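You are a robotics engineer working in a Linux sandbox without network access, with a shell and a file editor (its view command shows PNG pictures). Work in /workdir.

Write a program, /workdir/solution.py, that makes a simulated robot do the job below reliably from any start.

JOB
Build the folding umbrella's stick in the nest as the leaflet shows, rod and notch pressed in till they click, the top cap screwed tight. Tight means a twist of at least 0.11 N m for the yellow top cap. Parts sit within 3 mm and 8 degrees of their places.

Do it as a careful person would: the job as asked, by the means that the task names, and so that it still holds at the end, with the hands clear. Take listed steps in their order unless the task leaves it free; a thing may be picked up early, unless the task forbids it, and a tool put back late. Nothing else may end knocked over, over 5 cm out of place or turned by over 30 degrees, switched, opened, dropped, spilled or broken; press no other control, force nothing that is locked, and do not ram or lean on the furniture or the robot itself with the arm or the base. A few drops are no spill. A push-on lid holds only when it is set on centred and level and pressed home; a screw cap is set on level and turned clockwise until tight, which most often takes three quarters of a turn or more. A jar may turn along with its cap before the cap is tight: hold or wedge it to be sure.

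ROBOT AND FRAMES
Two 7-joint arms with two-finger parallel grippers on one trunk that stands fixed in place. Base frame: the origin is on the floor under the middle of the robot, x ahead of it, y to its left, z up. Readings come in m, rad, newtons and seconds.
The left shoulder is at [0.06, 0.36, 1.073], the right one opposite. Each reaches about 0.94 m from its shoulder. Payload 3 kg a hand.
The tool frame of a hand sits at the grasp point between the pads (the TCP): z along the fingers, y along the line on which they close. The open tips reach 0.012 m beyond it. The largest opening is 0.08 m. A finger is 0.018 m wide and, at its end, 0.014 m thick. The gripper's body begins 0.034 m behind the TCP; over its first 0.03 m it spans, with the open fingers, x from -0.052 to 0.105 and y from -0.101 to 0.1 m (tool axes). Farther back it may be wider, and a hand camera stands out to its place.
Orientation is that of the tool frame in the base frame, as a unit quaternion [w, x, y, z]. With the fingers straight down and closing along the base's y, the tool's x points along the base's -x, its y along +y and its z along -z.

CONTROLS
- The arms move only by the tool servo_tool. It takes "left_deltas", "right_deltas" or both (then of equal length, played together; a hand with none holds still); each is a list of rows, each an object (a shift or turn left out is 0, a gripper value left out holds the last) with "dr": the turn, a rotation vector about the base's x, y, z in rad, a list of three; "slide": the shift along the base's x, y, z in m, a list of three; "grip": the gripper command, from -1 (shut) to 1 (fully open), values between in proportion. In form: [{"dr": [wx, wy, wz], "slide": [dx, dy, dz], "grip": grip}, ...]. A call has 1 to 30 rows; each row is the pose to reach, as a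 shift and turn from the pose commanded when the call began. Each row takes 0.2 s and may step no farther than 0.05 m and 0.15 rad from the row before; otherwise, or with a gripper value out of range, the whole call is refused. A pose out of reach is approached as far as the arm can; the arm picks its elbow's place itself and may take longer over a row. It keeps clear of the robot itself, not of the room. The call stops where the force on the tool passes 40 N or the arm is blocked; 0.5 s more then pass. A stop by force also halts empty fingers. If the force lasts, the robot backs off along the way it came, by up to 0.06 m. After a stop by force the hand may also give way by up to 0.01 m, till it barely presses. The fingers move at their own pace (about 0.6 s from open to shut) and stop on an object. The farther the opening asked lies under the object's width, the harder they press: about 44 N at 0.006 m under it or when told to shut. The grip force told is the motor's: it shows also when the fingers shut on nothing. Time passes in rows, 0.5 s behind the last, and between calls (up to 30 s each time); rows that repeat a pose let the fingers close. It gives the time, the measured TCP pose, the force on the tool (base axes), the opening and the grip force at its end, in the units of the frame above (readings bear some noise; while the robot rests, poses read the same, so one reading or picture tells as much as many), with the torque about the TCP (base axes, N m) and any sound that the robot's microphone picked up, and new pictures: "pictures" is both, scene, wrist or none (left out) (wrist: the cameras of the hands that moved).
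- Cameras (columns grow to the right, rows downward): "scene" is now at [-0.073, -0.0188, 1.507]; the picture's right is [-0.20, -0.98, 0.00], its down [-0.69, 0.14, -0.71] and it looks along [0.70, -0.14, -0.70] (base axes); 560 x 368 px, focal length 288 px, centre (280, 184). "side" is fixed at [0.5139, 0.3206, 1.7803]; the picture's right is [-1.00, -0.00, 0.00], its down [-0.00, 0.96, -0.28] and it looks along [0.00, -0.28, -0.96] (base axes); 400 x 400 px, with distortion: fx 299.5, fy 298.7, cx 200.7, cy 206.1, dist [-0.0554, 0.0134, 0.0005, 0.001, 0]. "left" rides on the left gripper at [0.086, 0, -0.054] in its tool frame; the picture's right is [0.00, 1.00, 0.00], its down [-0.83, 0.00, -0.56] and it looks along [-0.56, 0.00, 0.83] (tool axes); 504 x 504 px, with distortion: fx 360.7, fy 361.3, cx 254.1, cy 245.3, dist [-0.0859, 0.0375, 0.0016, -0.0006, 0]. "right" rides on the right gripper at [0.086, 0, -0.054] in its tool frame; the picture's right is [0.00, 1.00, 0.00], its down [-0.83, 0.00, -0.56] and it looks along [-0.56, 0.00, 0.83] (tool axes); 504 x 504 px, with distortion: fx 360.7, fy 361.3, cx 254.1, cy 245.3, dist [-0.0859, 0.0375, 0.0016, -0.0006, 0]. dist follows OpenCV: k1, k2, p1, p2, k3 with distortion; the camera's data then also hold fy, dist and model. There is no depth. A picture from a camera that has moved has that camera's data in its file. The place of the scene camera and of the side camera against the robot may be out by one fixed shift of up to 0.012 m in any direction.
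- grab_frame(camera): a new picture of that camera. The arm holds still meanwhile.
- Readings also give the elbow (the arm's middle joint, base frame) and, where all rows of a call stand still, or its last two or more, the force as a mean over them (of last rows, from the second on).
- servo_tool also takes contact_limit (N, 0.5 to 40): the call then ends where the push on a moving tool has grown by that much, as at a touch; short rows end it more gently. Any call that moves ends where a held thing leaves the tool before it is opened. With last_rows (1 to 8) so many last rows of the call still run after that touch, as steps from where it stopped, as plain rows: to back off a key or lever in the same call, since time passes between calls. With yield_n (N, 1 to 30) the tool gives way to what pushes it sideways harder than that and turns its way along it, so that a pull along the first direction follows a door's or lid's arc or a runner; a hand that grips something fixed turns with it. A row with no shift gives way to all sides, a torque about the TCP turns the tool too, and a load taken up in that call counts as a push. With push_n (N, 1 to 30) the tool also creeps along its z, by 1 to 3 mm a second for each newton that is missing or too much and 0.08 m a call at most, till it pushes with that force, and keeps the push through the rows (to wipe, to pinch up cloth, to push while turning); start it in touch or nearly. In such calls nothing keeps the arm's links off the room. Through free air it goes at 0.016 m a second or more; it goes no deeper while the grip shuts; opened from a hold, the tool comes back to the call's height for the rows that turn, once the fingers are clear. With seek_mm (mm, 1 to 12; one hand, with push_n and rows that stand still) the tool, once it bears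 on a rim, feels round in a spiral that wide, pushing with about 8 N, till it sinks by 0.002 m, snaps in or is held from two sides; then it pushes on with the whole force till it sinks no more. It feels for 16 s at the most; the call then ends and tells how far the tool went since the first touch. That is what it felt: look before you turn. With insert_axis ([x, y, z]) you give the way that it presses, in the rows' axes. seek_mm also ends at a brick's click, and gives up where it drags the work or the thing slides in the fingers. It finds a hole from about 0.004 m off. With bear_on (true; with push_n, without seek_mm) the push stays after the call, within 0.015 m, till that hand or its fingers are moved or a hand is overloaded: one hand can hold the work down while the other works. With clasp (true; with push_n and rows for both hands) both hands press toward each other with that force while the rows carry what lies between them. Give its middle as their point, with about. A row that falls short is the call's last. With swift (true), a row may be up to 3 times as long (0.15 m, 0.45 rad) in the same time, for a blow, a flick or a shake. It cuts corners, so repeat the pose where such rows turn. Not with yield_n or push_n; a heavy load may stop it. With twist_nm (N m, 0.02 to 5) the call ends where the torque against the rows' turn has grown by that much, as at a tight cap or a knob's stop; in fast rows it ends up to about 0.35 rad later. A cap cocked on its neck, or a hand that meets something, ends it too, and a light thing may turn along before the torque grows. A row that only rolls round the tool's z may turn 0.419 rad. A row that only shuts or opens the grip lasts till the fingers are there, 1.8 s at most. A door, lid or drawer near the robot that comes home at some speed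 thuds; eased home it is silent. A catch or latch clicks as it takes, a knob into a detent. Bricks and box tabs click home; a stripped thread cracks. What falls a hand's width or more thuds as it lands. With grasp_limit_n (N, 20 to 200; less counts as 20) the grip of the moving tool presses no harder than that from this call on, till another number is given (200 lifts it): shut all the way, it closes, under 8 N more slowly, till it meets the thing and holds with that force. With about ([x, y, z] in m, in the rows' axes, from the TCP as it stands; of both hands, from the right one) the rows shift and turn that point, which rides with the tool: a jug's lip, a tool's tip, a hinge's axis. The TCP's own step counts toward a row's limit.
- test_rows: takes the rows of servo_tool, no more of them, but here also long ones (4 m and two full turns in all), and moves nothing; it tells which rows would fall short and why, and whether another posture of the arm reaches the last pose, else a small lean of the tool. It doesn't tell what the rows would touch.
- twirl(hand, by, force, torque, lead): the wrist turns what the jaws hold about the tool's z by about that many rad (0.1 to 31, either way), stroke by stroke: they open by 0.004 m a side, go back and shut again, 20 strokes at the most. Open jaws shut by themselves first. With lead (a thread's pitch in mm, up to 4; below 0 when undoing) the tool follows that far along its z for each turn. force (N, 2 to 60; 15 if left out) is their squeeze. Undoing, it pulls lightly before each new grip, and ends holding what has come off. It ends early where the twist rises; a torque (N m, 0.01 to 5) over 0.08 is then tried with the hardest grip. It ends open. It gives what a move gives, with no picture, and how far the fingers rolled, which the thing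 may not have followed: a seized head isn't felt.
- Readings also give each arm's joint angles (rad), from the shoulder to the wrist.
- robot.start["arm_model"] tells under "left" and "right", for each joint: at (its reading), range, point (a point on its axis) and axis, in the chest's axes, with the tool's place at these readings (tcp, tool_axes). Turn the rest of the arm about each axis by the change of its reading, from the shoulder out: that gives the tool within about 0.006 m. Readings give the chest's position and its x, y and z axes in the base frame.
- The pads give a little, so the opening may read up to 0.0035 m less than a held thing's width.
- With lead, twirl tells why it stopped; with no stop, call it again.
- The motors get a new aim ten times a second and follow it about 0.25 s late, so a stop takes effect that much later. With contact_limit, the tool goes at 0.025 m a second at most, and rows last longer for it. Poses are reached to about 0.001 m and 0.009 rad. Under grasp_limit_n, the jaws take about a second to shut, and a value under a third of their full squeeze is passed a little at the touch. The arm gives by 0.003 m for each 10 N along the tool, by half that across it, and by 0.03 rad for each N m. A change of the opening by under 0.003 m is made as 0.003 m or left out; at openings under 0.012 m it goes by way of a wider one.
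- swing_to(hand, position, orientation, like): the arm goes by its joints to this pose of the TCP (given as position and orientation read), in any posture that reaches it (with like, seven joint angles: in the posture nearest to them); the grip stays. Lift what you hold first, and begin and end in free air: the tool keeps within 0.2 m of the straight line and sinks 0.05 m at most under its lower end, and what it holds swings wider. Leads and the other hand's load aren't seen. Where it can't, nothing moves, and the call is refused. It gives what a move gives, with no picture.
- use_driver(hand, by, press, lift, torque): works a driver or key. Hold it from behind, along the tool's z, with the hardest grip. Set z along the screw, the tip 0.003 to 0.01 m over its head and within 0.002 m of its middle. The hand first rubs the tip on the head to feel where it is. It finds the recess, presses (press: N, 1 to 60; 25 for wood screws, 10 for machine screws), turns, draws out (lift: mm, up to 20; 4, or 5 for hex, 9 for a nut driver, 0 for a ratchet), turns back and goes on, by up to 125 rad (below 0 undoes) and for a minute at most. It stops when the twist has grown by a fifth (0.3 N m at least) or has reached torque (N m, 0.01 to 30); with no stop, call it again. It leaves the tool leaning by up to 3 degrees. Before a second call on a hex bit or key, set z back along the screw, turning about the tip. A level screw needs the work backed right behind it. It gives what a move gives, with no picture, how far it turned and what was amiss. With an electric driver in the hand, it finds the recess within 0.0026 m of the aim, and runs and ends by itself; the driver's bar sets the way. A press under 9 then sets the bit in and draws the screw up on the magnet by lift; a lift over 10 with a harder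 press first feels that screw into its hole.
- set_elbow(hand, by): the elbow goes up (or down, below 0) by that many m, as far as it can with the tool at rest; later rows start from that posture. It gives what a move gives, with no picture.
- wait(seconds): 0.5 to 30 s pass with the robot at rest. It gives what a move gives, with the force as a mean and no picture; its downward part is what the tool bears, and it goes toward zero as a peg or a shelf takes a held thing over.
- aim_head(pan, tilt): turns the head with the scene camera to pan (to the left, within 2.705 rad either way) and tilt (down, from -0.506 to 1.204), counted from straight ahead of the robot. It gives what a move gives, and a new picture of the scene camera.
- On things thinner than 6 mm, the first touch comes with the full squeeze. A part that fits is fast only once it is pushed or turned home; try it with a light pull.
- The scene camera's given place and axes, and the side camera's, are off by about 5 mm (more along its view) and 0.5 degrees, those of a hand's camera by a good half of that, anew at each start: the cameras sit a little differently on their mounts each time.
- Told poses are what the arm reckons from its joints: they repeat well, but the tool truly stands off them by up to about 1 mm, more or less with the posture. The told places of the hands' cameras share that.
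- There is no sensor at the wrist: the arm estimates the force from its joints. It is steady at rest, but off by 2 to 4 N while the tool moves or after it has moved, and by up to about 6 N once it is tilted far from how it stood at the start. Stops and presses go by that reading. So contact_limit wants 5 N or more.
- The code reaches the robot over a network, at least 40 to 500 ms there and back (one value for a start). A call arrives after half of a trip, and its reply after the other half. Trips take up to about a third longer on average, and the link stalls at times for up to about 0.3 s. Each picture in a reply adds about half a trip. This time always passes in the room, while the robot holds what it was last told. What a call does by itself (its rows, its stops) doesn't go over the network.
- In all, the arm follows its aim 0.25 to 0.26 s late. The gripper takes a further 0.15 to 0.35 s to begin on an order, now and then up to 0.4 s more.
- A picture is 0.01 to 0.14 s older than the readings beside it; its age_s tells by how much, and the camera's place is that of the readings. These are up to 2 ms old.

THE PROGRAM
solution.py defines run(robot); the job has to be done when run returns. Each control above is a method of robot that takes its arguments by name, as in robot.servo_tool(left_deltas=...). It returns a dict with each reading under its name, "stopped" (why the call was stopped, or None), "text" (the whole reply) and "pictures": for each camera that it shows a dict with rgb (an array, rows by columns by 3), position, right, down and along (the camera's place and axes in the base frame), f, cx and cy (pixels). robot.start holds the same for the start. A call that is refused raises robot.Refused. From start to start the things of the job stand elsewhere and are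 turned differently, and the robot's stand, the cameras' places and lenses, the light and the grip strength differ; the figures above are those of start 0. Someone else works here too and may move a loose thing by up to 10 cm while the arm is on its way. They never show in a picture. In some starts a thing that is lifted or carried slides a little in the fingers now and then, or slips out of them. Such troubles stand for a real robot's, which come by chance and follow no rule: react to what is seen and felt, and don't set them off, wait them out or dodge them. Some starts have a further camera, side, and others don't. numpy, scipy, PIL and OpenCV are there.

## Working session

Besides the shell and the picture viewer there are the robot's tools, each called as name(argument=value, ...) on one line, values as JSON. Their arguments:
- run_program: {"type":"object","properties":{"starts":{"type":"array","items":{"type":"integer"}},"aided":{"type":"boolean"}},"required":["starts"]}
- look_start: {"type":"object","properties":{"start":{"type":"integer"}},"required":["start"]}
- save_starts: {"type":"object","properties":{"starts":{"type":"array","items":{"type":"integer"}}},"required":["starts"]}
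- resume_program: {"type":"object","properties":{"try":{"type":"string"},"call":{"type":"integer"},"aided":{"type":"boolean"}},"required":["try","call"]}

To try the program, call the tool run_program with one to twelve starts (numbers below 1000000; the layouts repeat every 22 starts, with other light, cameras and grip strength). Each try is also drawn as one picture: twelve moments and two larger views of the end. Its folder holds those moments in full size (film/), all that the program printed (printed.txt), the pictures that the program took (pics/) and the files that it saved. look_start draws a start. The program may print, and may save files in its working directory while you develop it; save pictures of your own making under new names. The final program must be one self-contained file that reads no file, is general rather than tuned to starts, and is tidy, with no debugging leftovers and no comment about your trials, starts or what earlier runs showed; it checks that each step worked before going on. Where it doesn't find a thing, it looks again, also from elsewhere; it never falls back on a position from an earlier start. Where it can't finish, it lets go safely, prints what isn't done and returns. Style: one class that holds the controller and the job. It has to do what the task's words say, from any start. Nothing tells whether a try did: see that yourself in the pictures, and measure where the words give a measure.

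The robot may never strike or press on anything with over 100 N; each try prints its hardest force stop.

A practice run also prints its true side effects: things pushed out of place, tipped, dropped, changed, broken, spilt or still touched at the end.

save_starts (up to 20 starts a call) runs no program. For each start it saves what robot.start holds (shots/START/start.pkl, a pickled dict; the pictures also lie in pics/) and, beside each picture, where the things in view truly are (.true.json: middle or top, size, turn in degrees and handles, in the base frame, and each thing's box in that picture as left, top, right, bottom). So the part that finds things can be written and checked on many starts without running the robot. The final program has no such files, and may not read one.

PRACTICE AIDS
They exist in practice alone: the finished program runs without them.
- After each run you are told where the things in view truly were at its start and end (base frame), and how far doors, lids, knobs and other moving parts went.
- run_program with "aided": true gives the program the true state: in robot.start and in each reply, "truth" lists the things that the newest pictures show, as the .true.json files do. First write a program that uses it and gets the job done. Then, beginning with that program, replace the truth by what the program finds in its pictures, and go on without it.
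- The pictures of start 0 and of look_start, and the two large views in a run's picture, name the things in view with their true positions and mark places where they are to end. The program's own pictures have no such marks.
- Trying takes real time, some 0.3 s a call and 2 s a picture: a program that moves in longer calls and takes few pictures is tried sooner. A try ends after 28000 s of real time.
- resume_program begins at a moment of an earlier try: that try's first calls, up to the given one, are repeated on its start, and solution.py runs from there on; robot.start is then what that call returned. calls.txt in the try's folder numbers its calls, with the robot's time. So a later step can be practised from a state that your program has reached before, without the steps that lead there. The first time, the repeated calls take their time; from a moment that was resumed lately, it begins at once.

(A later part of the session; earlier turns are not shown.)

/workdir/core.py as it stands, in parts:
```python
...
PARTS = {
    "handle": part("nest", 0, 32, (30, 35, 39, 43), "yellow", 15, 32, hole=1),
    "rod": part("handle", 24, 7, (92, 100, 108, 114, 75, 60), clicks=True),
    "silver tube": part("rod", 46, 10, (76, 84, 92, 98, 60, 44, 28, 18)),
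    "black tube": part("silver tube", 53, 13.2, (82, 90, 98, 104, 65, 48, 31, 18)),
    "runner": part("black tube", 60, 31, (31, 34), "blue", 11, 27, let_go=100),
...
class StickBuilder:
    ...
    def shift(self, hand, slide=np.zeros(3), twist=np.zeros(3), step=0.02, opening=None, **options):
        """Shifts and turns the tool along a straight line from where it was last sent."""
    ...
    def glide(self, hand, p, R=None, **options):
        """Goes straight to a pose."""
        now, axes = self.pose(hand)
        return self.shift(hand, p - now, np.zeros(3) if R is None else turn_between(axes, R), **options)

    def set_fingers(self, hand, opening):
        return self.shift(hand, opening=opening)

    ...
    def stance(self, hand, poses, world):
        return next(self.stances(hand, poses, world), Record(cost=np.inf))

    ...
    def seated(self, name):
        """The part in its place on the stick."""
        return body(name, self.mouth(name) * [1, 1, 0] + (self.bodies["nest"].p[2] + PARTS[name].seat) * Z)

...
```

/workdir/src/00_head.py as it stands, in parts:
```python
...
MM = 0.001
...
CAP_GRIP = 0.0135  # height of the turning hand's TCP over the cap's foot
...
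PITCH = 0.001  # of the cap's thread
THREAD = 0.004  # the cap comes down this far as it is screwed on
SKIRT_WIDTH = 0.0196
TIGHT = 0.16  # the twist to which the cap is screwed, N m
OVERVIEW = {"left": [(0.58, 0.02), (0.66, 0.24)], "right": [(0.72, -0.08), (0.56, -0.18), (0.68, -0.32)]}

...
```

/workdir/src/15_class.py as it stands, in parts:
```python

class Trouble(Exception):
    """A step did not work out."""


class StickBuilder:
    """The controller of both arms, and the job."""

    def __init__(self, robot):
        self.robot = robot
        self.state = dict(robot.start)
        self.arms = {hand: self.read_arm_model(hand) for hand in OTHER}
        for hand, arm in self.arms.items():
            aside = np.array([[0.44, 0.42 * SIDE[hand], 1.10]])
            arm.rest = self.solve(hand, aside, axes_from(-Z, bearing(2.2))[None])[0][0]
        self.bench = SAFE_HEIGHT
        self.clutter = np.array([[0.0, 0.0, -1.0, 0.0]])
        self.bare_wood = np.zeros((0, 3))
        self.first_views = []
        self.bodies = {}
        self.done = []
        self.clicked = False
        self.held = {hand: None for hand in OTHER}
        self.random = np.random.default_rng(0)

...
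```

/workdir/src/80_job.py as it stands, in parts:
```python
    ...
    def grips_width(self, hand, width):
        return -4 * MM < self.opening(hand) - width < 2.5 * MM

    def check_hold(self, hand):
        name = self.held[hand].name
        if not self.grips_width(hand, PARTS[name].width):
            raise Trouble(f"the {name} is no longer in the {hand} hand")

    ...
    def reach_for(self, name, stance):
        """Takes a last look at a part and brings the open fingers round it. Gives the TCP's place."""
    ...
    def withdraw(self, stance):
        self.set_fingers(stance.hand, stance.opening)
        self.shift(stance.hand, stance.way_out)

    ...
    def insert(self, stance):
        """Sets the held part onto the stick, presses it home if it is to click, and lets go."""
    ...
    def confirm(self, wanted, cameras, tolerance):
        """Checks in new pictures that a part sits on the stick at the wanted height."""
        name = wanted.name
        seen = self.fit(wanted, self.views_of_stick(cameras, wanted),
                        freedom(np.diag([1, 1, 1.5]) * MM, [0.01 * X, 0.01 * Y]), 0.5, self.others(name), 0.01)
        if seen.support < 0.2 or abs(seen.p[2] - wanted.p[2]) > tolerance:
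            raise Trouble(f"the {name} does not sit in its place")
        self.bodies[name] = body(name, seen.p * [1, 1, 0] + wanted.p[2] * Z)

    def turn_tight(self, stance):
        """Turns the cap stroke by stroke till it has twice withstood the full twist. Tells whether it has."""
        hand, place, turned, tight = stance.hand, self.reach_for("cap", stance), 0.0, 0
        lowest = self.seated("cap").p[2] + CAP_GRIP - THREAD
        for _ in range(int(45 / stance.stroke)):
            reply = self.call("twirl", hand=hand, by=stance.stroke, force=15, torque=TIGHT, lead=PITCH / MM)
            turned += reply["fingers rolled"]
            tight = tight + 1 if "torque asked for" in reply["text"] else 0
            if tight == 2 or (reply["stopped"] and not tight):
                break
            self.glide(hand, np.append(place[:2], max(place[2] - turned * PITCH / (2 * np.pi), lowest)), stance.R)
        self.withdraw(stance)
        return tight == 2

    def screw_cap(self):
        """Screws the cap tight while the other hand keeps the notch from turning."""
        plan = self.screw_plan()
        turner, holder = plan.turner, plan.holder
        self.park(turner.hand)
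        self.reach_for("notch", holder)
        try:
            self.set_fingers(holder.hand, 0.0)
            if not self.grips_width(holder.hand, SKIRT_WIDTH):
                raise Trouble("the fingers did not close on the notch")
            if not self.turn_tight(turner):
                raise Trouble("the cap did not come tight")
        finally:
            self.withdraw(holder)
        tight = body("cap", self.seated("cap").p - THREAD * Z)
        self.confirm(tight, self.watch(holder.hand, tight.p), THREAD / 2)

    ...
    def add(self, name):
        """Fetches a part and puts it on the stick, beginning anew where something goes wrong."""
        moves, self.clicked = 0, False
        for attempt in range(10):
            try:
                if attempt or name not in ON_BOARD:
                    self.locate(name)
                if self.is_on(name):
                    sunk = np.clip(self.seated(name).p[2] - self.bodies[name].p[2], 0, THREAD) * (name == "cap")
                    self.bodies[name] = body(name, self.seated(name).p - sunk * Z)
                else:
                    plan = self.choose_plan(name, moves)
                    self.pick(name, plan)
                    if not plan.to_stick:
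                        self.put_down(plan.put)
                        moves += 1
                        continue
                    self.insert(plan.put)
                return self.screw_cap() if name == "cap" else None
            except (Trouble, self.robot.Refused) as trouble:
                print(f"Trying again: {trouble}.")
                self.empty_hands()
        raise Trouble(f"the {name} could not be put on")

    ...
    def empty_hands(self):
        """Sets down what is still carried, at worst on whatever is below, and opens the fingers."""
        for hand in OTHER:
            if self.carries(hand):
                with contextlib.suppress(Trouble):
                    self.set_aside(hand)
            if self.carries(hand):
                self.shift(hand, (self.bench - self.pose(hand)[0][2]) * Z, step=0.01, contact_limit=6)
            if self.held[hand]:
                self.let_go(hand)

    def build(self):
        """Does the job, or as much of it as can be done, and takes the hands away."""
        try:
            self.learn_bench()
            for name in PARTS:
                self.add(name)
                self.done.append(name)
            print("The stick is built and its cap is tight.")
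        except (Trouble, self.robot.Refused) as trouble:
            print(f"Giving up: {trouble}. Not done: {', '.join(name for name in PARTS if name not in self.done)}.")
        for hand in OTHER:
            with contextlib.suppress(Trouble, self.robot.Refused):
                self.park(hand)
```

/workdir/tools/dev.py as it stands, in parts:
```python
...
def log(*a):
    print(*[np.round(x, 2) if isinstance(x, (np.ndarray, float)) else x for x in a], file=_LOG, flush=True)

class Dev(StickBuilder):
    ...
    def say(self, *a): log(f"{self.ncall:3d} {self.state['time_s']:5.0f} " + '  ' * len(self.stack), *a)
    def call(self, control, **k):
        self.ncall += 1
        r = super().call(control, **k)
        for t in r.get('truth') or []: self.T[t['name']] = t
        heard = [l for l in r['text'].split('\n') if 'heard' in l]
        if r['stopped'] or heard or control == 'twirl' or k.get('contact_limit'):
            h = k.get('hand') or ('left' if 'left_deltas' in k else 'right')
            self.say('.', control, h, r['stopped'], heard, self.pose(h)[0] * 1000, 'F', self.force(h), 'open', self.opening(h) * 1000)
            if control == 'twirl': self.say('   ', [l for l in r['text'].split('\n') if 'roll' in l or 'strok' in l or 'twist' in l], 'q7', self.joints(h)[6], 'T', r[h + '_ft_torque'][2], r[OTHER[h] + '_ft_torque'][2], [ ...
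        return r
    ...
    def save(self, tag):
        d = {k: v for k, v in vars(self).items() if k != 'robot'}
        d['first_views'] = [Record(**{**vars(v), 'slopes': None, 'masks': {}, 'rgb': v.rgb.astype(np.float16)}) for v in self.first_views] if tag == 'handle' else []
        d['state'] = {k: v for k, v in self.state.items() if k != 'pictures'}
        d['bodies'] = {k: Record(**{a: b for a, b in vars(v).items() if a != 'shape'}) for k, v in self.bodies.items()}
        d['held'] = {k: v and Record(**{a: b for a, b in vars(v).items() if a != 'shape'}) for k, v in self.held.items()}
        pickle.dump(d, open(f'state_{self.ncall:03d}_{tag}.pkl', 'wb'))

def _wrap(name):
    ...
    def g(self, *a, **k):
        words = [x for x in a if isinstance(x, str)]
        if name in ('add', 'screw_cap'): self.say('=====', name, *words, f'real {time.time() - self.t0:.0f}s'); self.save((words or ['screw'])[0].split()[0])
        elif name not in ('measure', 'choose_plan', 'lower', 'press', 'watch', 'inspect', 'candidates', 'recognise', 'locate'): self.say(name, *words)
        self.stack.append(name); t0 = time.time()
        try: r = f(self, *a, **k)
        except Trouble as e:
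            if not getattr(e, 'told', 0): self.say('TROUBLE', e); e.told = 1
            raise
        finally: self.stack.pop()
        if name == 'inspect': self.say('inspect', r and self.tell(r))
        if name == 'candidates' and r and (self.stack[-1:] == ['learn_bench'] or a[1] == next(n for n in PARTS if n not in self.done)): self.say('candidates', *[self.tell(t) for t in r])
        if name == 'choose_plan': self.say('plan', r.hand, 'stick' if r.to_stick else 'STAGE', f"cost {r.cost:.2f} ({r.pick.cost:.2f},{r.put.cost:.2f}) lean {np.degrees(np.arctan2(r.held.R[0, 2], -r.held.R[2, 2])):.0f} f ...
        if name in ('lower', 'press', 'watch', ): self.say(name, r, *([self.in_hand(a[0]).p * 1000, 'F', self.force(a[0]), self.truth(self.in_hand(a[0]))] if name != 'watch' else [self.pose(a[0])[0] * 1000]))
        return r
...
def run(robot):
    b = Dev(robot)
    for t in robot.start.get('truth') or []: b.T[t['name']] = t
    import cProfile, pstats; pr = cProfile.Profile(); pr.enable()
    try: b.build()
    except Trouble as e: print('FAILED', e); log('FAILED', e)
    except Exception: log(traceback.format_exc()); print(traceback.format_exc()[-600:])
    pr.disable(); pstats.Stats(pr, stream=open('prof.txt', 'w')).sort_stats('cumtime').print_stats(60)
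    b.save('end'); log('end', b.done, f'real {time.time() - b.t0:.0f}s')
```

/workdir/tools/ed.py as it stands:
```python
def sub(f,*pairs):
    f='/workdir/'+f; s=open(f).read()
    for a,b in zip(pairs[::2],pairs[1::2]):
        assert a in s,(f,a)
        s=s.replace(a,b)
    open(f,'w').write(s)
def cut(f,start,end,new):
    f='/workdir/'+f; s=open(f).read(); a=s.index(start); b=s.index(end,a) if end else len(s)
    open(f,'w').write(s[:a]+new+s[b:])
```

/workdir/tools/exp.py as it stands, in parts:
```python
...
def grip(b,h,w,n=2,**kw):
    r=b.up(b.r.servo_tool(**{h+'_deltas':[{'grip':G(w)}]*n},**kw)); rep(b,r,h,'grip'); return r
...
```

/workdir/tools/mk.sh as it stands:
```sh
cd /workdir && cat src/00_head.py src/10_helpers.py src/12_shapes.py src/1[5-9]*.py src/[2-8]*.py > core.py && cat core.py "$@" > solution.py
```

resume_program(try="026_start14", call=315, aided=true)

```text
start 14: the program ran to its end; ended at 1022 s after 109 calls; force stops 0; side effects: stick notch is still touched; picture: runs/029_start14/film.png
truly, at the start (base frame, m): yellow handle middle [0.582, -0.189, 0.743], turned 35.0 degrees; silver tube middle [0.754, -0.185, 0.784], turned -89.0 degrees; black tube middle [0.755, -0.245, 0.787], turned -89.0 degrees; blue runner middle [0.801, -0.166, 0.738], turned 110.0 degrees; white rosette middle [0.677, -0.246, 0.744], turned -89.0 degrees; thin inner rod middle [0.754, -0.125, 0.792], turned -89.0 degrees; grey notch middle [0.728, -0.078, 0.736], turned 175.0 degrees; yellow top cap middle [0.659, -0.351, 0.734], turned -28.0 degrees; stick parts board middle [0.715, -0.216, 0.737], turned -89.0 degrees; handle nest middle [0.72, 0.03, 0.736], turned -90.0 degrees
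truly, at the end (base frame, m): yellow handle middle [0.721, 0.029, 0.761], turned 45.0 degrees; black tube middle [0.721, 0.029, 0.846], turned -94.0 degrees; blue runner middle [0.722, 0.029, 0.816], turned 104.0 degrees; white rosette middle [0.721, 0.028, 0.911], turned -156.0 degrees; grey notch middle [0.721, 0.028, 0.906], turned 89.0 degrees; yellow top cap middle [0.721, 0.028, 0.921], turned 79.0 degrees; handle nest middle [0.72, 0.03, 0.736], turned -90.0 degrees; single notch middle [0.905, 0.02, 0.726], turned -90.0 degrees; single notch middle [0.905, -0.025, 0.726], turned -75.0 degrees; stretcher middle [0.828, 0.189, 0.721], turned to 0.0 degrees (shut 0.0, open 165.0); stretcher middle [0.846, 0.185, 0.721], turned to 0.0 degrees (shut 0.0, open 165.0); single notch middle [0.905, -0.07, 0.726], turned -60.0 degrees; stretcher middle [0.862, 0.181, 0.721], turned to 0.0 degrees (shut 0.0, open 165.0); single runner middle [0.95, 0.02, 0.742], turned -90.0 degrees; single runner middle [0.95, -0.025, 0.742], turned -70.0 degrees; stretcher middle [0.88, 0.189, 0.721], turned to 0.0 degrees (shut 0.0, open 165.0)
truly, parts that move: spare end of the long tie wire turns from -130 (shut) to 130 (open) degrees: 0 at the start, 0 to 0 on the way, 0 at the end; spare end of the long tie wire turns from -130 (shut) to 130 (open) degrees: 0 at the start, 0 to 0 on the way, 0 at the end; spare end of the long tie wire turns from -130 (shut) to 130 (open) degrees: 0 at the start, 0 to 0 on the way, 0 at the end; stretcher turns from 0 (shut) to 165 (open) degrees: 0 at the start, 0 to 0 on the way, 0 at the end; stretcher turns from 0 (shut) to 165 (open) degrees: 0 at the start, 0 to 0 on the way, 0 at the end; stretcher turns from 0 (shut) to 165 (open)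 degrees: 0 at the start, 0 to 0 on the way, 0 at the end; stretcher turns from 0 (shut) to 165 (open) degrees: 0 at the start, 0 to 0 on the way, 0 at the end
 grew by the amount asked; the commanded pose is now the measured one []
0.8 {} 24.2 22.9 1.168 T 0.17 0.07 [88.0, 93.0] None []
0.55 {'twist_nm': 0.12} 23.9 23.9 1.936 T -0.02 0.14 [90.0, 94.0] stopped in row 2 (left hand): the torque grew by the amount asked; the commanded pose is now the measured one []
0.55 {'twist_nm': 0.12} 24.9 25.2 1.95 T -0.05 0.24 [91.0, 93.0] stopped in row 2 (left hand): the torque grew by the amount asked; the commanded pose is now the measured one []
0.55 {'twist_nm': 0.12} 24.0 23.7 1.948 T 0.02 0.18 [92.0, 93.0] stopped in row 2 (left hand): the torque grew by the amount asked; the commanded pose is now the measured one []
0.55 {'twist_nm': 0.12} 23.7 24.0 1.922 T -0.04 0.13 [93.0, 93.0] stopped in row 2 (left hand): the torque grew by the amount asked; the commanded pose is now the measured one []
0.8 {} 23.1 23.3 1.169 T 0.18 0.13 [81.0, 92.0] None []
0.55 {'twist_nm': 0.16} 24.2 24.3 1.916 T -0.07 0.38 [82.0, 93.0] stopped in row 2 (left hand): the torque grew by the amount asked; the commanded pose is now the measured one []
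0.55 {'twist_nm': 0.16} 24.3 23.7 1.894 T -0.16 0.42 [82.0, 92.0] stopped in row 2 (left hand): the torque grew by the amount asked; the commanded pose is now the measured one []
0.55 {'twist_nm': 0.16} 23.9 24.8 1.939 T -0.1 0.21 [82.0, 92.0] stopped in row 2 (left hand): the torque grew by the amount asked; the commanded pose is now the measured one []
0.55 {'twist_nm': 0.2} 24.1 24.5 1.915 T 0.0 0.22 [81.0, 91.0] stopped in row 2 (left hand): the torque grew by the amount asked; the commanded pose is now the measured one []
0.55 {'twist_nm': 0.2} 24.0 24.8 1.929 T -0.07 0.43 [81.0, 91.0] stopped in row 2 (left hand): the torque grew by the amount asked; the commanded pose is now the measured one []
0.55 {'twist_nm': 0.25} 23.7 23.5 1.843 T -0.19 0.18 [81.0, 91.0] stopped in row 3 (left hand): the torque grew by the amount asked; the commanded pose is now the measured one []
0.55 {'twist_nm': 0.25} 23.5 24.1 1.838 T -0.06 0.2 [80.0, 90.0] stopped in row 3 (left hand): the torque grew by the amount asked; the commanded pose is now the measured one []
0.55 {'twist_nm': 0.3} 24.8 24.1 1.58 T -0.09 0.05 [79.0, 89.0] stopped in row 6 (left hand): the torque grew by the amount asked; the commanded pose is now the measured one []
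0.55 {'twist_nm': 0.3} 23.4 22.6 1.689 T -0.1 0.08 [79.0, 89.0] stopped in row 4 (left hand): the torque grew by the amount asked; the commanded pose is now the measured one []
```

```bash
cd /workdir && cut -c1-130 runs/029_start14/printed.txt | head -14
```

```text
-1.0 {} 24.7 25.0 2.08 T 0.2 0.14 [-140.0, 107.0] None []
-1.0 {} 23.5 23.7 2.072 T 0.14 0.23 [-134.0, 107.0] None []
-1.0 {} 23.9 24.3 2.07 T 0.02 0.07 [-128.0, 107.0] None []
-1.0 {} 23.7 23.8 2.075 T 0.16 0.26 [-121.0, 107.0] None []
0.8 {'twist_nm': 0.12} 23.2 23.7 1.162 T 0.09 0.39 [-167.0, 107.0] None []
0.8 {'twist_nm': 0.12} 24.3 23.8 1.166 T 0.13 0.13 [147.0, 106.0] None []
0.8 {'twist_nm': 0.12} 24.6 23.9 1.653 T 0.13 0.34 [130.0, 106.0] stopped in row 4 (left hand): the torque grew by the amount aske
0.8 {'twist_nm': 0.12} 23.2 23.3 1.7 T -0.02 0.33 [115.0, 103.0] stopped in row 4 (left hand): the torque grew by the amount asked
0.8 {'twist_nm': 0.12} 23.8 24.2 1.847 T -0.16 0.34 [109.0, 96.0] stopped in row 2 (left hand): the torque grew by the amount aske
0.8 {'twist_nm': 0.12} 24.0 23.7 1.735 T -0.15 0.18 [95.0, 94.0] stopped in row 4 (left hand): the torque grew by the amount asked
0.8 {'twist_nm': 0.12} 24.0 24.8 1.916 T -0.07 0.24 [94.0, 94.0] stopped in row 2 (left hand): the torque grew by the amount asked
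0.8 {'twist_nm': 0.12} 23.7 24.1 1.953 T 0.02 0.3 [96.0, 94.0] stopped in row 2 (left hand): the torque grew by the amount asked; 
0.8 {} 24.2 22.9 1.168 T 0.17 0.07 [88.0, 93.0] None []
0.55 {'twist_nm': 0.12} 23.9 23.9 1.936 T -0.02 0.14 [90.0, 94.0] stopped in row 2 (left hand): the torque grew by the amount aske
```

```bash
cd /workdir && python3 - <<'E'
import sys,re,glob; sys.path.insert(0,'tools')
from ed import *
cut('src/80_job.py','    def turn_tight','    def screw_cap','''    def wring(self, stance):
        """Turns the cap by a stroke with a firm grip. Tells whether it withstood the full twist."""
        self.shift(stance.hand, opening=0.0, grasp_limit_n=CAP_SQUEEZE)
        if not self.grips_width(stance.hand, PARTS["cap"].width):
            raise RuntimeError("the fingers did not close on the cap")
        reply = self.shift(stance.hand, twist=-stance.stroke * Z, twist_nm=TIGHT)
        self.set_fingers(stance.hand, stance.opening)
        return "torque grew" in reply["text"]

    def turn_tight(self, stance):
        """Runs the cap down its thread with a light grip, then tightens it."""
        hand, place, snug = stance.hand, self.reach_for("cap", stance), False
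        lowest = self.seated("cap").p[2] + CAP_GRIP - THREAD
        try:
            for _ in range(int(1.6 * THREAD / PITCH * 2 * np.pi / stance.stroke)):
                if not snug:
                    snug = self.call("twirl", hand=hand, by=stance.stroke, lead=PITCH / MM)["stopped"]
                elif self.wring(stance):
                    return
                place[2] = max(place[2] - PITCH * stance.stroke / (2 * np.pi), lowest)
                snug = snug or place[2] == lowest
                self.glide(hand, place, stance.R)
            raise RuntimeError("the cap did not come tight")
        finally:
            self.withdraw(stance)

''')
sub('src/80_job.py','''            if not self.turn_tight(turner):
                raise Trouble("the cap did not come tight")
''','''            self.turn_tight(turner)
''',
'''        if seen.support < 0.2 or abs(seen.p[2] - wanted.p[2]) > tolerance:
''','''        if seen.support < 0.2 or not -3.5 * MM < seen.p[2] - wanted.p[2] < tolerance:
''',
'"""Checks in new pictures that a part sits on the stick at the wanted height."""','"""Checks in new pictures that a part sits on the stick, within the tolerance over the wanted height."""',
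'except (Trouble, self.robot.Refused) as trouble','except self.troubles as trouble',
'contextlib.suppress(Trouble, self.robot.Refused)','contextlib.suppress(*self.troubles)',
'contextlib.suppress(Trouble)','contextlib.suppress(*self.troubles)')
sub('src/00_head.py','''SKIRT_WIDTH = 0.0196
TIGHT = 0.16  # the twist to which the cap is screwed, N m
''','''SKIRT_WIDTH = 0.0196  # of the notch, where it is held against the cap's turning
TIGHT = 0.2  # the twist to which the cap is screwed, N m
CAP_SQUEEZE = 25  # N; at this the fingers slide round the cap before they can harm its thread
''')
sub('src/15_class.py','''class Trouble(Exception):
    """A step did not work out."""


''','','''        self.state = dict(robot.start)
''','''        self.troubles = RuntimeError, ValueError, LookupError, robot.Refused
        self.state = dict(robot.start)
''','"""The controller of both arms, and the job."""','"""The controller of both arms, and the job. A step that doesn\'t work out raises a RuntimeError."""')
for f in glob.glob('src/*.py'):
    s=open(f).read(); open(f,'w').write(s.replace('raise Trouble','raise RuntimeError'))
sub('tools/dev.py','''        except Trouble as e:
            if not getattr(e, 'told', 0): self.say('TROUBLE', e); e.told = 1
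''','''        except Exception as e:
            if not getattr(e, 'told', 0): self.say('TROUBLE', e, '' if type(e) is RuntimeError else traceback.format_exc()); e.told = 1
''',"    except Trouble as e: print('FAILED', e); log('FAILED', e)\n","",
"k.get('contact_limit'):","k.get('contact_limit') or k.get('twist_nm'):","if control == 'twirl': self.say","if control == 'twirl' or k.get('twist_nm'): self.say",
"if k != 'robot'}","if k not in ('robot', 'troubles')}")
E
grep -n Trouble src/* tools/*.py; sh tools/mk.sh tools/dev.py; awk 'length>120{print FILENAME": "FNR}' src/*; cat tools/st.py | head -40
```

```text
src/70_grasp.py: 76
import sys,pickle,glob,time; sys.path.insert(0,'/workdir'); sys.path.insert(0,'/workdir/tools')
from core import *
np.set_printoptions(suppress=True,linewidth=200,precision=3)
def restore(path):
    d=pickle.load(open(glob.glob('/workdir/runs/'+path)[0],'rb')); b=StickBuilder.__new__(StickBuilder); vars(b).update(d)
    for k,v in b.bodies.items(): v.shape=SHAPES[k]
    for a in b.arms.values(): a.trail=getattr(a,'trail',[])
    return b

import json
from PIL import Image
def views_from(b,run,num,openings):
    pics={}
    for h in OTHER:
        f=glob.glob(f'/workdir/runs/{run}*/pics/{num:03d}_{h}.json')
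        if not f: continue
        d={k:(np.array(v) if isinstance(v,list) else v) for k,v in json.load(open(f[0])).items()}; d['rgb']=np.array(Image.open(f[0][:-4]+'png').convert('RGB')); pics[h]=d
        R=axes_from(d['along'],d['down'])@b.arms[h].eye_axes.T; x,y,z,w=Rotation.from_matrix(R).as_quat()
        b.state.update({h+'_position':d['position']-R@b.arms[h].eye,h+'_orientation':[w,x,y,z],h+'_opening':openings[h]})
    return [b.view(h,d) for h,d in pics.items()]
def draw(b,v,things,c,mm=36,size=450,offset=None):
    v=Record(**vars(v))
    if offset is not None: v.offset=offset
    u=b.project(v,np.array(c)); s=size/2/(mm/1000/((c-v.p)@v.R[:,2])*v.focal[0])
    M=np.array([[s,0,size/2-s*u[0]],[0,s,size/2-s*u[1]]])
    im=cv2.warpAffine((255*(v.rgb/255)**.7).astype(np.uint8),M,(size,size),flags=cv2.INTER_CUBIC)
    for t in things:
        _,px,_,_=b.outline(v,t,[o for o in things if o is not t])
        for x in px@M[:,:2].T+M[:,2]: cv2.circle(im,(int(x[0]*16),int(x[1]*16)),14,(255,0,0),-1,cv2.LINE_AA,4)
    return im
from mont import mont
def shot(path):
    f=glob.glob('/workdir/runs/'+path)[0]; d=pickle.load(open(f,'rb')); import os
    st=sorted(glob.glob(os.path.dirname(f)+'/state_*')); st=[s for s in st if int(s.split('state_')[1][:3])<=int(f.split('shot_')[1][:3])][-1:] or st[:1]
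    b=restore(st[0].split('/runs/')[1]); b.state.update(d['state']); b.arms=d['arms']; b.bench=d['bench']; b.bodies=d['bodies']; b.held=d['held']; b.T=d['T']
    for v in [*b.bodies.values(),*b.held.values()]:
        if v: v.shape=SHAPES[v.name]
    return b,[b.view(h,{**p,'rgb':cv2.imdecode(p['rgb'],1)}) for h,p in d['pics'].items()]

def views(run,pat,lo=0,hi=999):
```

run_program(starts=[5,7,12,17,19,20], aided=true)

```text
start 5: the program ran to its end; ended at 967 s after 418 calls; force stops 0; side effects: none; picture: runs/030_start5/film.png
truly, at the start (base frame, m): yellow handle middle [0.754, -0.023, 0.736], turned -46.0 degrees; silver tube middle [0.686, -0.146, 0.784], turned -92.0 degrees; black tube middle [0.684, -0.206, 0.787], turned -92.0 degrees; blue runner middle [0.738, -0.2, 0.738], turned 43.0 degrees; white rosette middle [0.606, -0.203, 0.744], turned -92.0 degrees; thin inner rod middle [0.688, -0.086, 0.792], turned -92.0 degrees; grey notch middle [0.536, -0.267, 0.735], turned -67.0 degrees; yellow top cap middle [0.523, -0.049, 0.728], turned 44.0 degrees; handle nest middle [0.67, 0.08, 0.736], turned -90.0 degrees; stick leaflet middle [0.65, 0.381, 0.853], turned -91.0 degrees; stretcher middle [0.778, 0.239, 0.721], turned to 0.0 degrees (shut 0.0, open 165.0); stretcher middle [0.796, 0.235, 0.721], turned to 0.0 degrees (shut 0.0, open 165.0); spare end of the long tie wire middle [0.775, 0.071, 0.72], turned to 0.0 degrees (shut -130.0, open 130.0); stretcher middle [0.812, 0.231, 0.721], turned to 0.0 degrees (shut 0.0, open 165.0); stretcher middle [0.83, 0.239, 0.721], turned to 0.0 degrees (shut 0.0, open 165.0); stretcher middle [0.846, 0.235, 0.721], turned to 0.0 degrees (shut 0.0, open 165.0)
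truly, at the end (base frame, m): yellow handle middle [0.67, 0.08, 0.761], turned 65.0 degrees; silver tube middle [0.67, 0.08, 0.836], turned -82.0 degrees; black tube middle [0.67, 0.08, 0.846], turned -82.0 degrees; blue runner middle [0.67, 0.08, 0.816], turned 49.0 degrees; white rosette middle [0.669, 0.08, 0.911], turned -129.0 degrees; grey notch middle [0.669, 0.08, 0.906], turned -10.0 degrees; yellow top cap middle [0.669, 0.08, 0.921], turned 3.0 degrees; stick leaflet middle [0.65, 0.381, 0.853], turned -91.0 degrees
truly, parts that move: stretcher turns from 0 (shut) to 165 (open) degrees: 0 at the start, 0 to 0 on the way, 0 at the end; stretcher turns from 0 (shut) to 165 (open) degrees: 0 at the start, 0 to 0 on the way, 0 at the end; spare end of the long tie wire turns from -130 (shut) to 130 (open) degrees: 0 at the start, 0 to 0 on the way, 0 at the end; stretcher turns from 0 (shut) to 165 (open) degrees: 0 at the start, 0 to 0 on the way, 0 at the end; stretcher turns from 0 (shut) to 165 (open) degrees: 0 at the start, 0 to 0 on the way, 0 at the end; stretcher turns from 0 (shut) to 165 (open) degrees: 0 at the start, 0 to 0 on the way, 0 at the end; spare end of the long tie wire turns from -130 (shut) to 130 (open) degrees: 0 at the start, 0 to 0 on the way, 0 at the end; spare end of the long tie wire turns from -130 (shut) to 130 (open) degrees: 0 at the start, 0 to 0 on the way, 0 at the end
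The stick is built and its cap is tight.

start 7: the program ran to its end; ended at 875 s after 340 calls; force stops 0; side effects: none; picture: runs/030_start7/film.png
truly, at the start (base frame, m): yellow handle middle [0.794, -0.074, 0.743], turned -58.0 degrees; silver tube middle [0.736, -0.085, 0.784], turned -91.0 degrees; black tube middle [0.734, -0.145, 0.787], turned -91.0 degrees; blue runner middle [0.742, 0.03, 0.738], turned -98.0 degrees; white rosette middle [0.656, -0.143, 0.744], turned -91.0 degrees; thin inner rod middle [0.737, -0.025, 0.792], turned -91.0 degrees; grey notch middle [0.609, -0.066, 0.736], turned 142.0 degrees; yellow top cap middle [0.716, -0.234, 0.74], turned 147.0 degrees; handle nest middle [0.72, 0.13, 0.736], turned -90.0 degrees; stick leaflet middle [0.693, 0.47, 0.853], turned -89.0 degrees; stick parts board middle [0.695, -0.114, 0.737], turned -91.0 degrees; stretcher middle [0.828, 0.289, 0.721], turned to 0.0 degrees (shut 0.0, open 165.0); stretcher middle [0.846, 0.285, 0.721], turned to 0.0 degrees (shut 0.0, open 165.0); stretcher middle [0.862, 0.281, 0.721], turned to 0.0 degrees (shut 0.0, open 165.0)
truly, at the end (base frame, m): yellow handle middle [0.719, 0.13, 0.761], turned 64.0 degrees; silver tube middle [0.719, 0.13, 0.836], turned -89.0 degrees; black tube middle [0.719, 0.13, 0.846], turned -75.0 degrees; blue runner middle [0.719, 0.13, 0.816], turned -75.0 degrees; white rosette middle [0.719, 0.131, 0.911], turned -76.0 degrees; thin inner rod middle [0.719, 0.13, 0.822], turned -78.0 degrees; grey notch middle [0.719, 0.13, 0.906], turned 111.0 degrees; yellow top cap middle [0.719, 0.13, 0.922], turned 67.0 degrees; stick leaflet middle [0.693, 0.47, 0.853], turned -89.0 degrees
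truly, parts that move: stretcher turns from 0 (shut) to 165 (open) degrees: 0 at the start, 0 to 0 on the way, 0 at the end; stretcher turns from 0 (shut) to 165 (open) degrees: 0 at the start, 0 to 0 on the way, 0 at the end; stretcher turns from 0 (shut) to 165 (open) degrees: 0 at the start, 0 to 0 on the way, 0 at the end; handle of the blue end nippers turns from 0 (shut) to 15 (open) degrees: 15 at the start, 15 to 15 on the way, 15 at the end; stretcher turns from 0 (shut) to 165 (open) degrees: 0 at the start, 0 to 0 on the way, 0 at the end; stretcher turns from 0 (shut) to 165 (open) degrees: 0 at the start, 0 to 0 on the way, 0 at the end; spare end of the long tie wire turns from -130 (shut) to 130 (open) degrees: 0 at the start, 0 to 0 on the way, 0 at the end; spare end of the long tie wire turns from -130 (shut) to 130 (open) degrees: 0 at the start, 0 to 0 on the way, 0 at the end
The stick is built and its cap is tight.

start 12: the program ran to its end; ended at 896 s after 329 calls; force stops 0; side effects: none; picture: runs/030_start12/film.png
truly, at the start (base frame, m): yellow handle middle [0.707, -0.21, 0.755], turned -101.0 degrees; silver tube middle [0.729, -0.073, 0.784], turned -84.0 degrees; black tube middle [0.735, -0.132, 0.787], turned -84.0 degrees; blue runner middle [0.788, -0.176, 0.738], turned -11.0 degrees; white rosette middle [0.657, -0.14, 0.744], turned -84.0 degrees; thin inner rod middle [0.723, -0.013, 0.792], turned -84.0 degrees; grey notch middle [0.777, -0.086, 0.736], turned -17.0 degrees; yellow top cap middle [0.602, -0.11, 0.728], turned 101.0 degrees; handle nest middle [0.72, 0.13, 0.736], turned -90.0 degrees; stick leaflet middle [0.7, 0.421, 0.853], turned -93.0 degrees; stick parts board middle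 [0.692, -0.106, 0.737], turned -84.0 degrees; stretcher middle [0.828, 0.289, 0.721], turned to 0.0 degrees (shut 0.0, open 165.0)
truly, at the end (base frame, m): yellow handle middle [0.72, 0.13, 0.761], turned -65.0 degrees; silver tube middle [0.72, 0.13, 0.836], turned -96.0 degrees; black tube middle [0.72, 0.13, 0.846], turned -60.0 degrees; blue runner middle [0.72, 0.129, 0.816], turned 24.0 degrees; white rosette middle [0.72, 0.13, 0.911], turned -109.0 degrees; thin inner rod middle [0.72, 0.13, 0.822], turned -13.0 degrees; grey notch middle [0.72, 0.129, 0.906], turned 18.0 degrees; yellow top cap middle [0.72, 0.129, 0.921], turned 118.0 degrees; stick leaflet middle [0.7, 0.421, 0.853], turned -93.0 degrees
truly, parts that move: stretcher turns from 0 (shut) to 165 (open) degrees: 0 at the start, 0 to 0 on the way, 0 at the end; stretcher turns from 0 (shut) to 165 (open) degrees: 0 at the start, 0 to 0 on the way, 0 at the end; stretcher turns from 0 (shut) to 165 (open) degrees: 0 at the start, 0 to 0 on the way, 0 at the end; stretcher turns from 0 (shut) to 165 (open) degrees: 0 at the start, 0 to 0 on the way, 0 at the end; stretcher turns from 0 (shut) to 165 (open) degrees: 0 at the start, 0 to 0 on the way, 0 at the end; stretcher turns from 0 (shut) to 165 (open) degrees: 0 at the start, 0 to 0 on the way, 0 at the end; handle of the blue end nippers turns from 0 (shut) to 15 (open) degrees: 15 at the start, 15 to 15 on the way, 15 at the end; spare end of the long tie wire turns from -130 (shut) to 130 (open) degrees: 0 at the start, 0 to 0 on the way, 0 at the end
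The stick is built and its cap is tight.

start 17: the program ran to its end; ended at 925 s after 363 calls; force stops 0; side effects: none; picture: runs/030_start17/film.png
truly, at the start (base frame, m): yellow handle middle [0.661, 0.166, 0.743], turned 90.0 degrees; silver tube middle [0.78, 0.03, 0.784], turned -90.0 degrees; black tube middle [0.78, -0.03, 0.787], turned -90.0 degrees; blue runner middle [0.846, -0.113, 0.738], turned 59.0 degrees; white rosette middle [0.702, -0.03, 0.744], turned -90.0 degrees; thin inner rod middle [0.78, 0.09, 0.792], turned -90.0 degrees; grey notch middle [0.636, -0.108, 0.735], turned -165.0 degrees; yellow top cap middle [0.768, -0.173, 0.728], turned -161.0 degrees; stick parts board middle [0.74, 0.0, 0.737], turned -90.0 degrees; handle nest middle [0.77, 0.23, 0.736], turned -90.0 degrees; stick leaflet middle [0.735, 0.563, 0.853], turned -93.0 degrees; handle of the blue end nippers middle [0.904, -0.043, 0.725], turned to 15.0 degrees (shut 0.0, open 15.0)
truly, at the end (base frame, m): yellow handle middle [0.771, 0.23, 0.761], turned 49.0 degrees; silver tube middle [0.771, 0.23, 0.836], turned -92.0 degrees; black tube middle [0.771, 0.23, 0.846], turned -56.0 degrees; blue runner middle [0.771, 0.23, 0.815], turned 124.0 degrees; white rosette middle [0.772, 0.23, 0.911], turned -83.0 degrees; thin inner rod middle [0.771, 0.23, 0.822], turned -59.0 degrees; grey notch middle [0.772, 0.23, 0.906], turned -167.0 degrees; yellow top cap middle [0.772, 0.23, 0.921], turned -137.0 degrees; stick leaflet middle [0.735, 0.563, 0.853], turned -93.0 degrees
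truly, parts that move: handle of the blue end nippers turns from 0 (shut) to 15 (open) degrees: 15 at the start, 15 to 15 on the way, 15 at the end; stretcher turns from 0 (shut) to 165 (open) degrees: 0 at the start, 0 to 0 on the way, 0 at the end; stretcher turns from 0 (shut) to 165 (open) degrees: 0 at the start, 0 to 0 on the way, 0 at the end; stretcher turns from 0 (shut) to 165 (open) degrees: 0 at the start, 0 to 0 on the way, 0 at the end; stretcher turns from 0 (shut) to 165 (open) degrees: 0 at the start, 0 to 0 on the way, 0 at the end; spare end of the long tie wire turns from -130 (shut) to 130 (open) degrees: 0 at the start, 0 to 0 on the way, 0 at the end; spare end of the long tie wire turns from -130 (shut) to 130 (open) degrees: 0 at the start, 0 to 0 on the way, 0 at the end; spare end of the long tie wire turns from -130 (shut) to 130 (open) degrees: 0 at the start, 0 to 0 on the way, 0 at the end
The stick is built and its cap is tight.

start 19: the program ran to its end; ended at 836 s after 345 calls; force stops 0; side effects: none; picture: runs/030_start19/film.png
truly, at the start (base frame, m): yellow handle middle [0.601, -0.375, 0.736], turned 174.0 degrees; silver tube middle [0.682, -0.168, 0.784], turned -89.0 degrees; black tube middle [0.682, -0.228, 0.787], turned -89.0 degrees; blue runner middle [0.738, -0.271, 0.733], turned 178.0 degrees; white rosette middle [0.604, -0.229, 0.744], turned -89.0 degrees; thin inner rod middle [0.681, -0.108, 0.792], turned -89.0 degrees; grey notch middle [0.728, -0.1, 0.736], turned 69.0 degrees; yellow top cap middle [0.525, -0.125, 0.728], turned 84.0 degrees; stick parts board middle [0.642, -0.199, 0.737], turned -89.0 degrees; handle of the blue end nippers middle [0.804, -0.243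, 0.725], turned to 15.0 degrees (shut 0.0, open 15.0); blue end nippers middle [0.822, -0.25, 0.725], turned -118.0 degrees; handle nest middle [0.67, 0.03, 0.736], turned -90.0 degrees
truly, at the end (base frame, m): yellow handle middle [0.67, 0.03, 0.761], turned -92.0 degrees; silver tube middle [0.67, 0.03, 0.836], turned -77.0 degrees; black tube middle [0.67, 0.03, 0.846], turned -77.0 degrees; blue runner middle [0.67, 0.031, 0.816], turned -96.0 degrees; white rosette middle [0.67, 0.031, 0.911], turned -122.0 degrees; grey notch middle [0.671, 0.03, 0.906], turned 141.0 degrees; yellow top cap middle [0.671, 0.03, 0.921], turned 98.0 degrees; stick leaflet middle [0.63, 0.348, 0.853], turned -86.0 degrees
truly, parts that move: handle of the blue end nippers turns from 0 (shut) to 15 (open) degrees: 15 at the start, 15 to 15 on the way, 15 at the end; stretcher turns from 0 (shut) to 165 (open) degrees: 0 at the start, 0 to 0 on the way, 0 at the end; stretcher turns from 0 (shut) to 165 (open) degrees: 0 at the start, 0 to 0 on the way, 0 at the end; stretcher turns from 0 (shut) to 165 (open) degrees: 0 at the start, 0 to 0 on the way, 0 at the end; stretcher turns from 0 (shut) to 165 (open) degrees: 0 at the start, 0 to 0 on the way, 0 at the end; spare end of the long tie wire turns from -130 (shut) to 130 (open) degrees: 0 at the start, 0 to 0 on the way, 0 at the end; spare end of the long tie wire turns from -130 (shut) to 130 (open) degrees: 0 at the start, 0 to 0 on the way, 0 at the end; long tie wire turns from -130 (shut) to 130 (open) degrees: 0 at the start, 0 to 0 on the way, 0 at the end
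The stick is built and its cap is tight.

start 20: the program ran to its end; ended at 1239 s after 548 calls; force stops 0; side effects: none; picture: runs/030_start20/film.png
truly, at the start (base frame, m): yellow handle middle [0.651, -0.32, 0.736], turned 2.0 degrees; silver tube middle [0.68, -0.12, 0.784], turned -90.0 degrees; black tube middle [0.68, -0.18, 0.787], turned -90.0 degrees; blue runner middle [0.74, -0.034, 0.738], turned -124.0 degrees; white rosette middle [0.602, -0.18, 0.744], turned -90.0 degrees; thin inner rod middle [0.68, -0.06, 0.792], turned -90.0 degrees; grey notch middle [0.529, -0.05, 0.735], turned 113.0 degrees; yellow top cap middle [0.729, -0.108, 0.728], turned -169.0 degrees; handle nest middle [0.67, 0.08, 0.736], turned -90.0 degrees; stick leaflet middle [0.619, 0.41, 0.853], turned -92.0 degrees; stretcher middle [0.778, 0.239, 0.721], turned to 0.0 degrees (shut 0.0, open 165.0); stretcher middle [0.796, 0.235, 0.721], turned to 0.0 degrees (shut 0.0, open 165.0); stretcher middle [0.812, 0.231, 0.721], turned to 0.0 degrees (shut 0.0, open 165.0); stretcher middle [0.83, 0.239, 0.721], turned to 0.0 degrees (shut 0.0, open 165.0); single notch middle [0.855, 0.07, 0.726], turned -90.0 degrees; stretcher middle [0.846, 0.235, 0.721], turned to 0.0 degrees (shut 0.0, open 165.0)
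truly, at the end (base frame, m): yellow handle middle [0.67, 0.08, 0.761], turned 141.0 degrees; black tube middle [0.669, 0.081, 0.846], turned -73.0 degrees; blue runner middle [0.669, 0.081, 0.816], turned -117.0 degrees; white rosette middle [0.67, 0.081, 0.911], turned -119.0 degrees; grey notch middle [0.67, 0.081, 0.906], turned 116.0 degrees; yellow top cap middle [0.67, 0.081, 0.923], turned -94.0 degrees; stick leaflet middle [0.619, 0.41, 0.853], turned -92.0 degrees
truly, parts that move: stretcher turns from 0 (shut) to 165 (open) degrees: 0 at the start, 0 to 0 on the way, 0 at the end; stretcher turns from 0 (shut) to 165 (open) degrees: 0 at the start, 0 to 0 on the way, 0 at the end; stretcher turns from 0 (shut) to 165 (open) degrees: 0 at the start, 0 to 0 on the way, 0 at the end; stretcher turns from 0 (shut) to 165 (open) degrees: 0 at the start, 0 to 0 on the way, 0 at the end; stretcher turns from 0 (shut) to 165 (open) degrees: 0 at the start, 0 to 0 on the way, 0 at the end; handle of the blue end nippers turns from 0 (shut) to 15 (open) degrees: 15 at the start, 15 to 15 on the way, 15 at the end; desk fan vanes turns from 0 (shut) to 180 (open) degrees: 0 at the start, 0 to 0 on the way, 0 at the end; stretcher turns from 0 (shut) to 165 (open) degrees: 0 at the start, 0 to 0 on the way, 0 at the end
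Trying again: the rod does not go into its place.
Trying again: the rod is no longer in the right hand.
Trying again: the fingers met something on their way to the cap.
The stick is built and its cap is tight.
```

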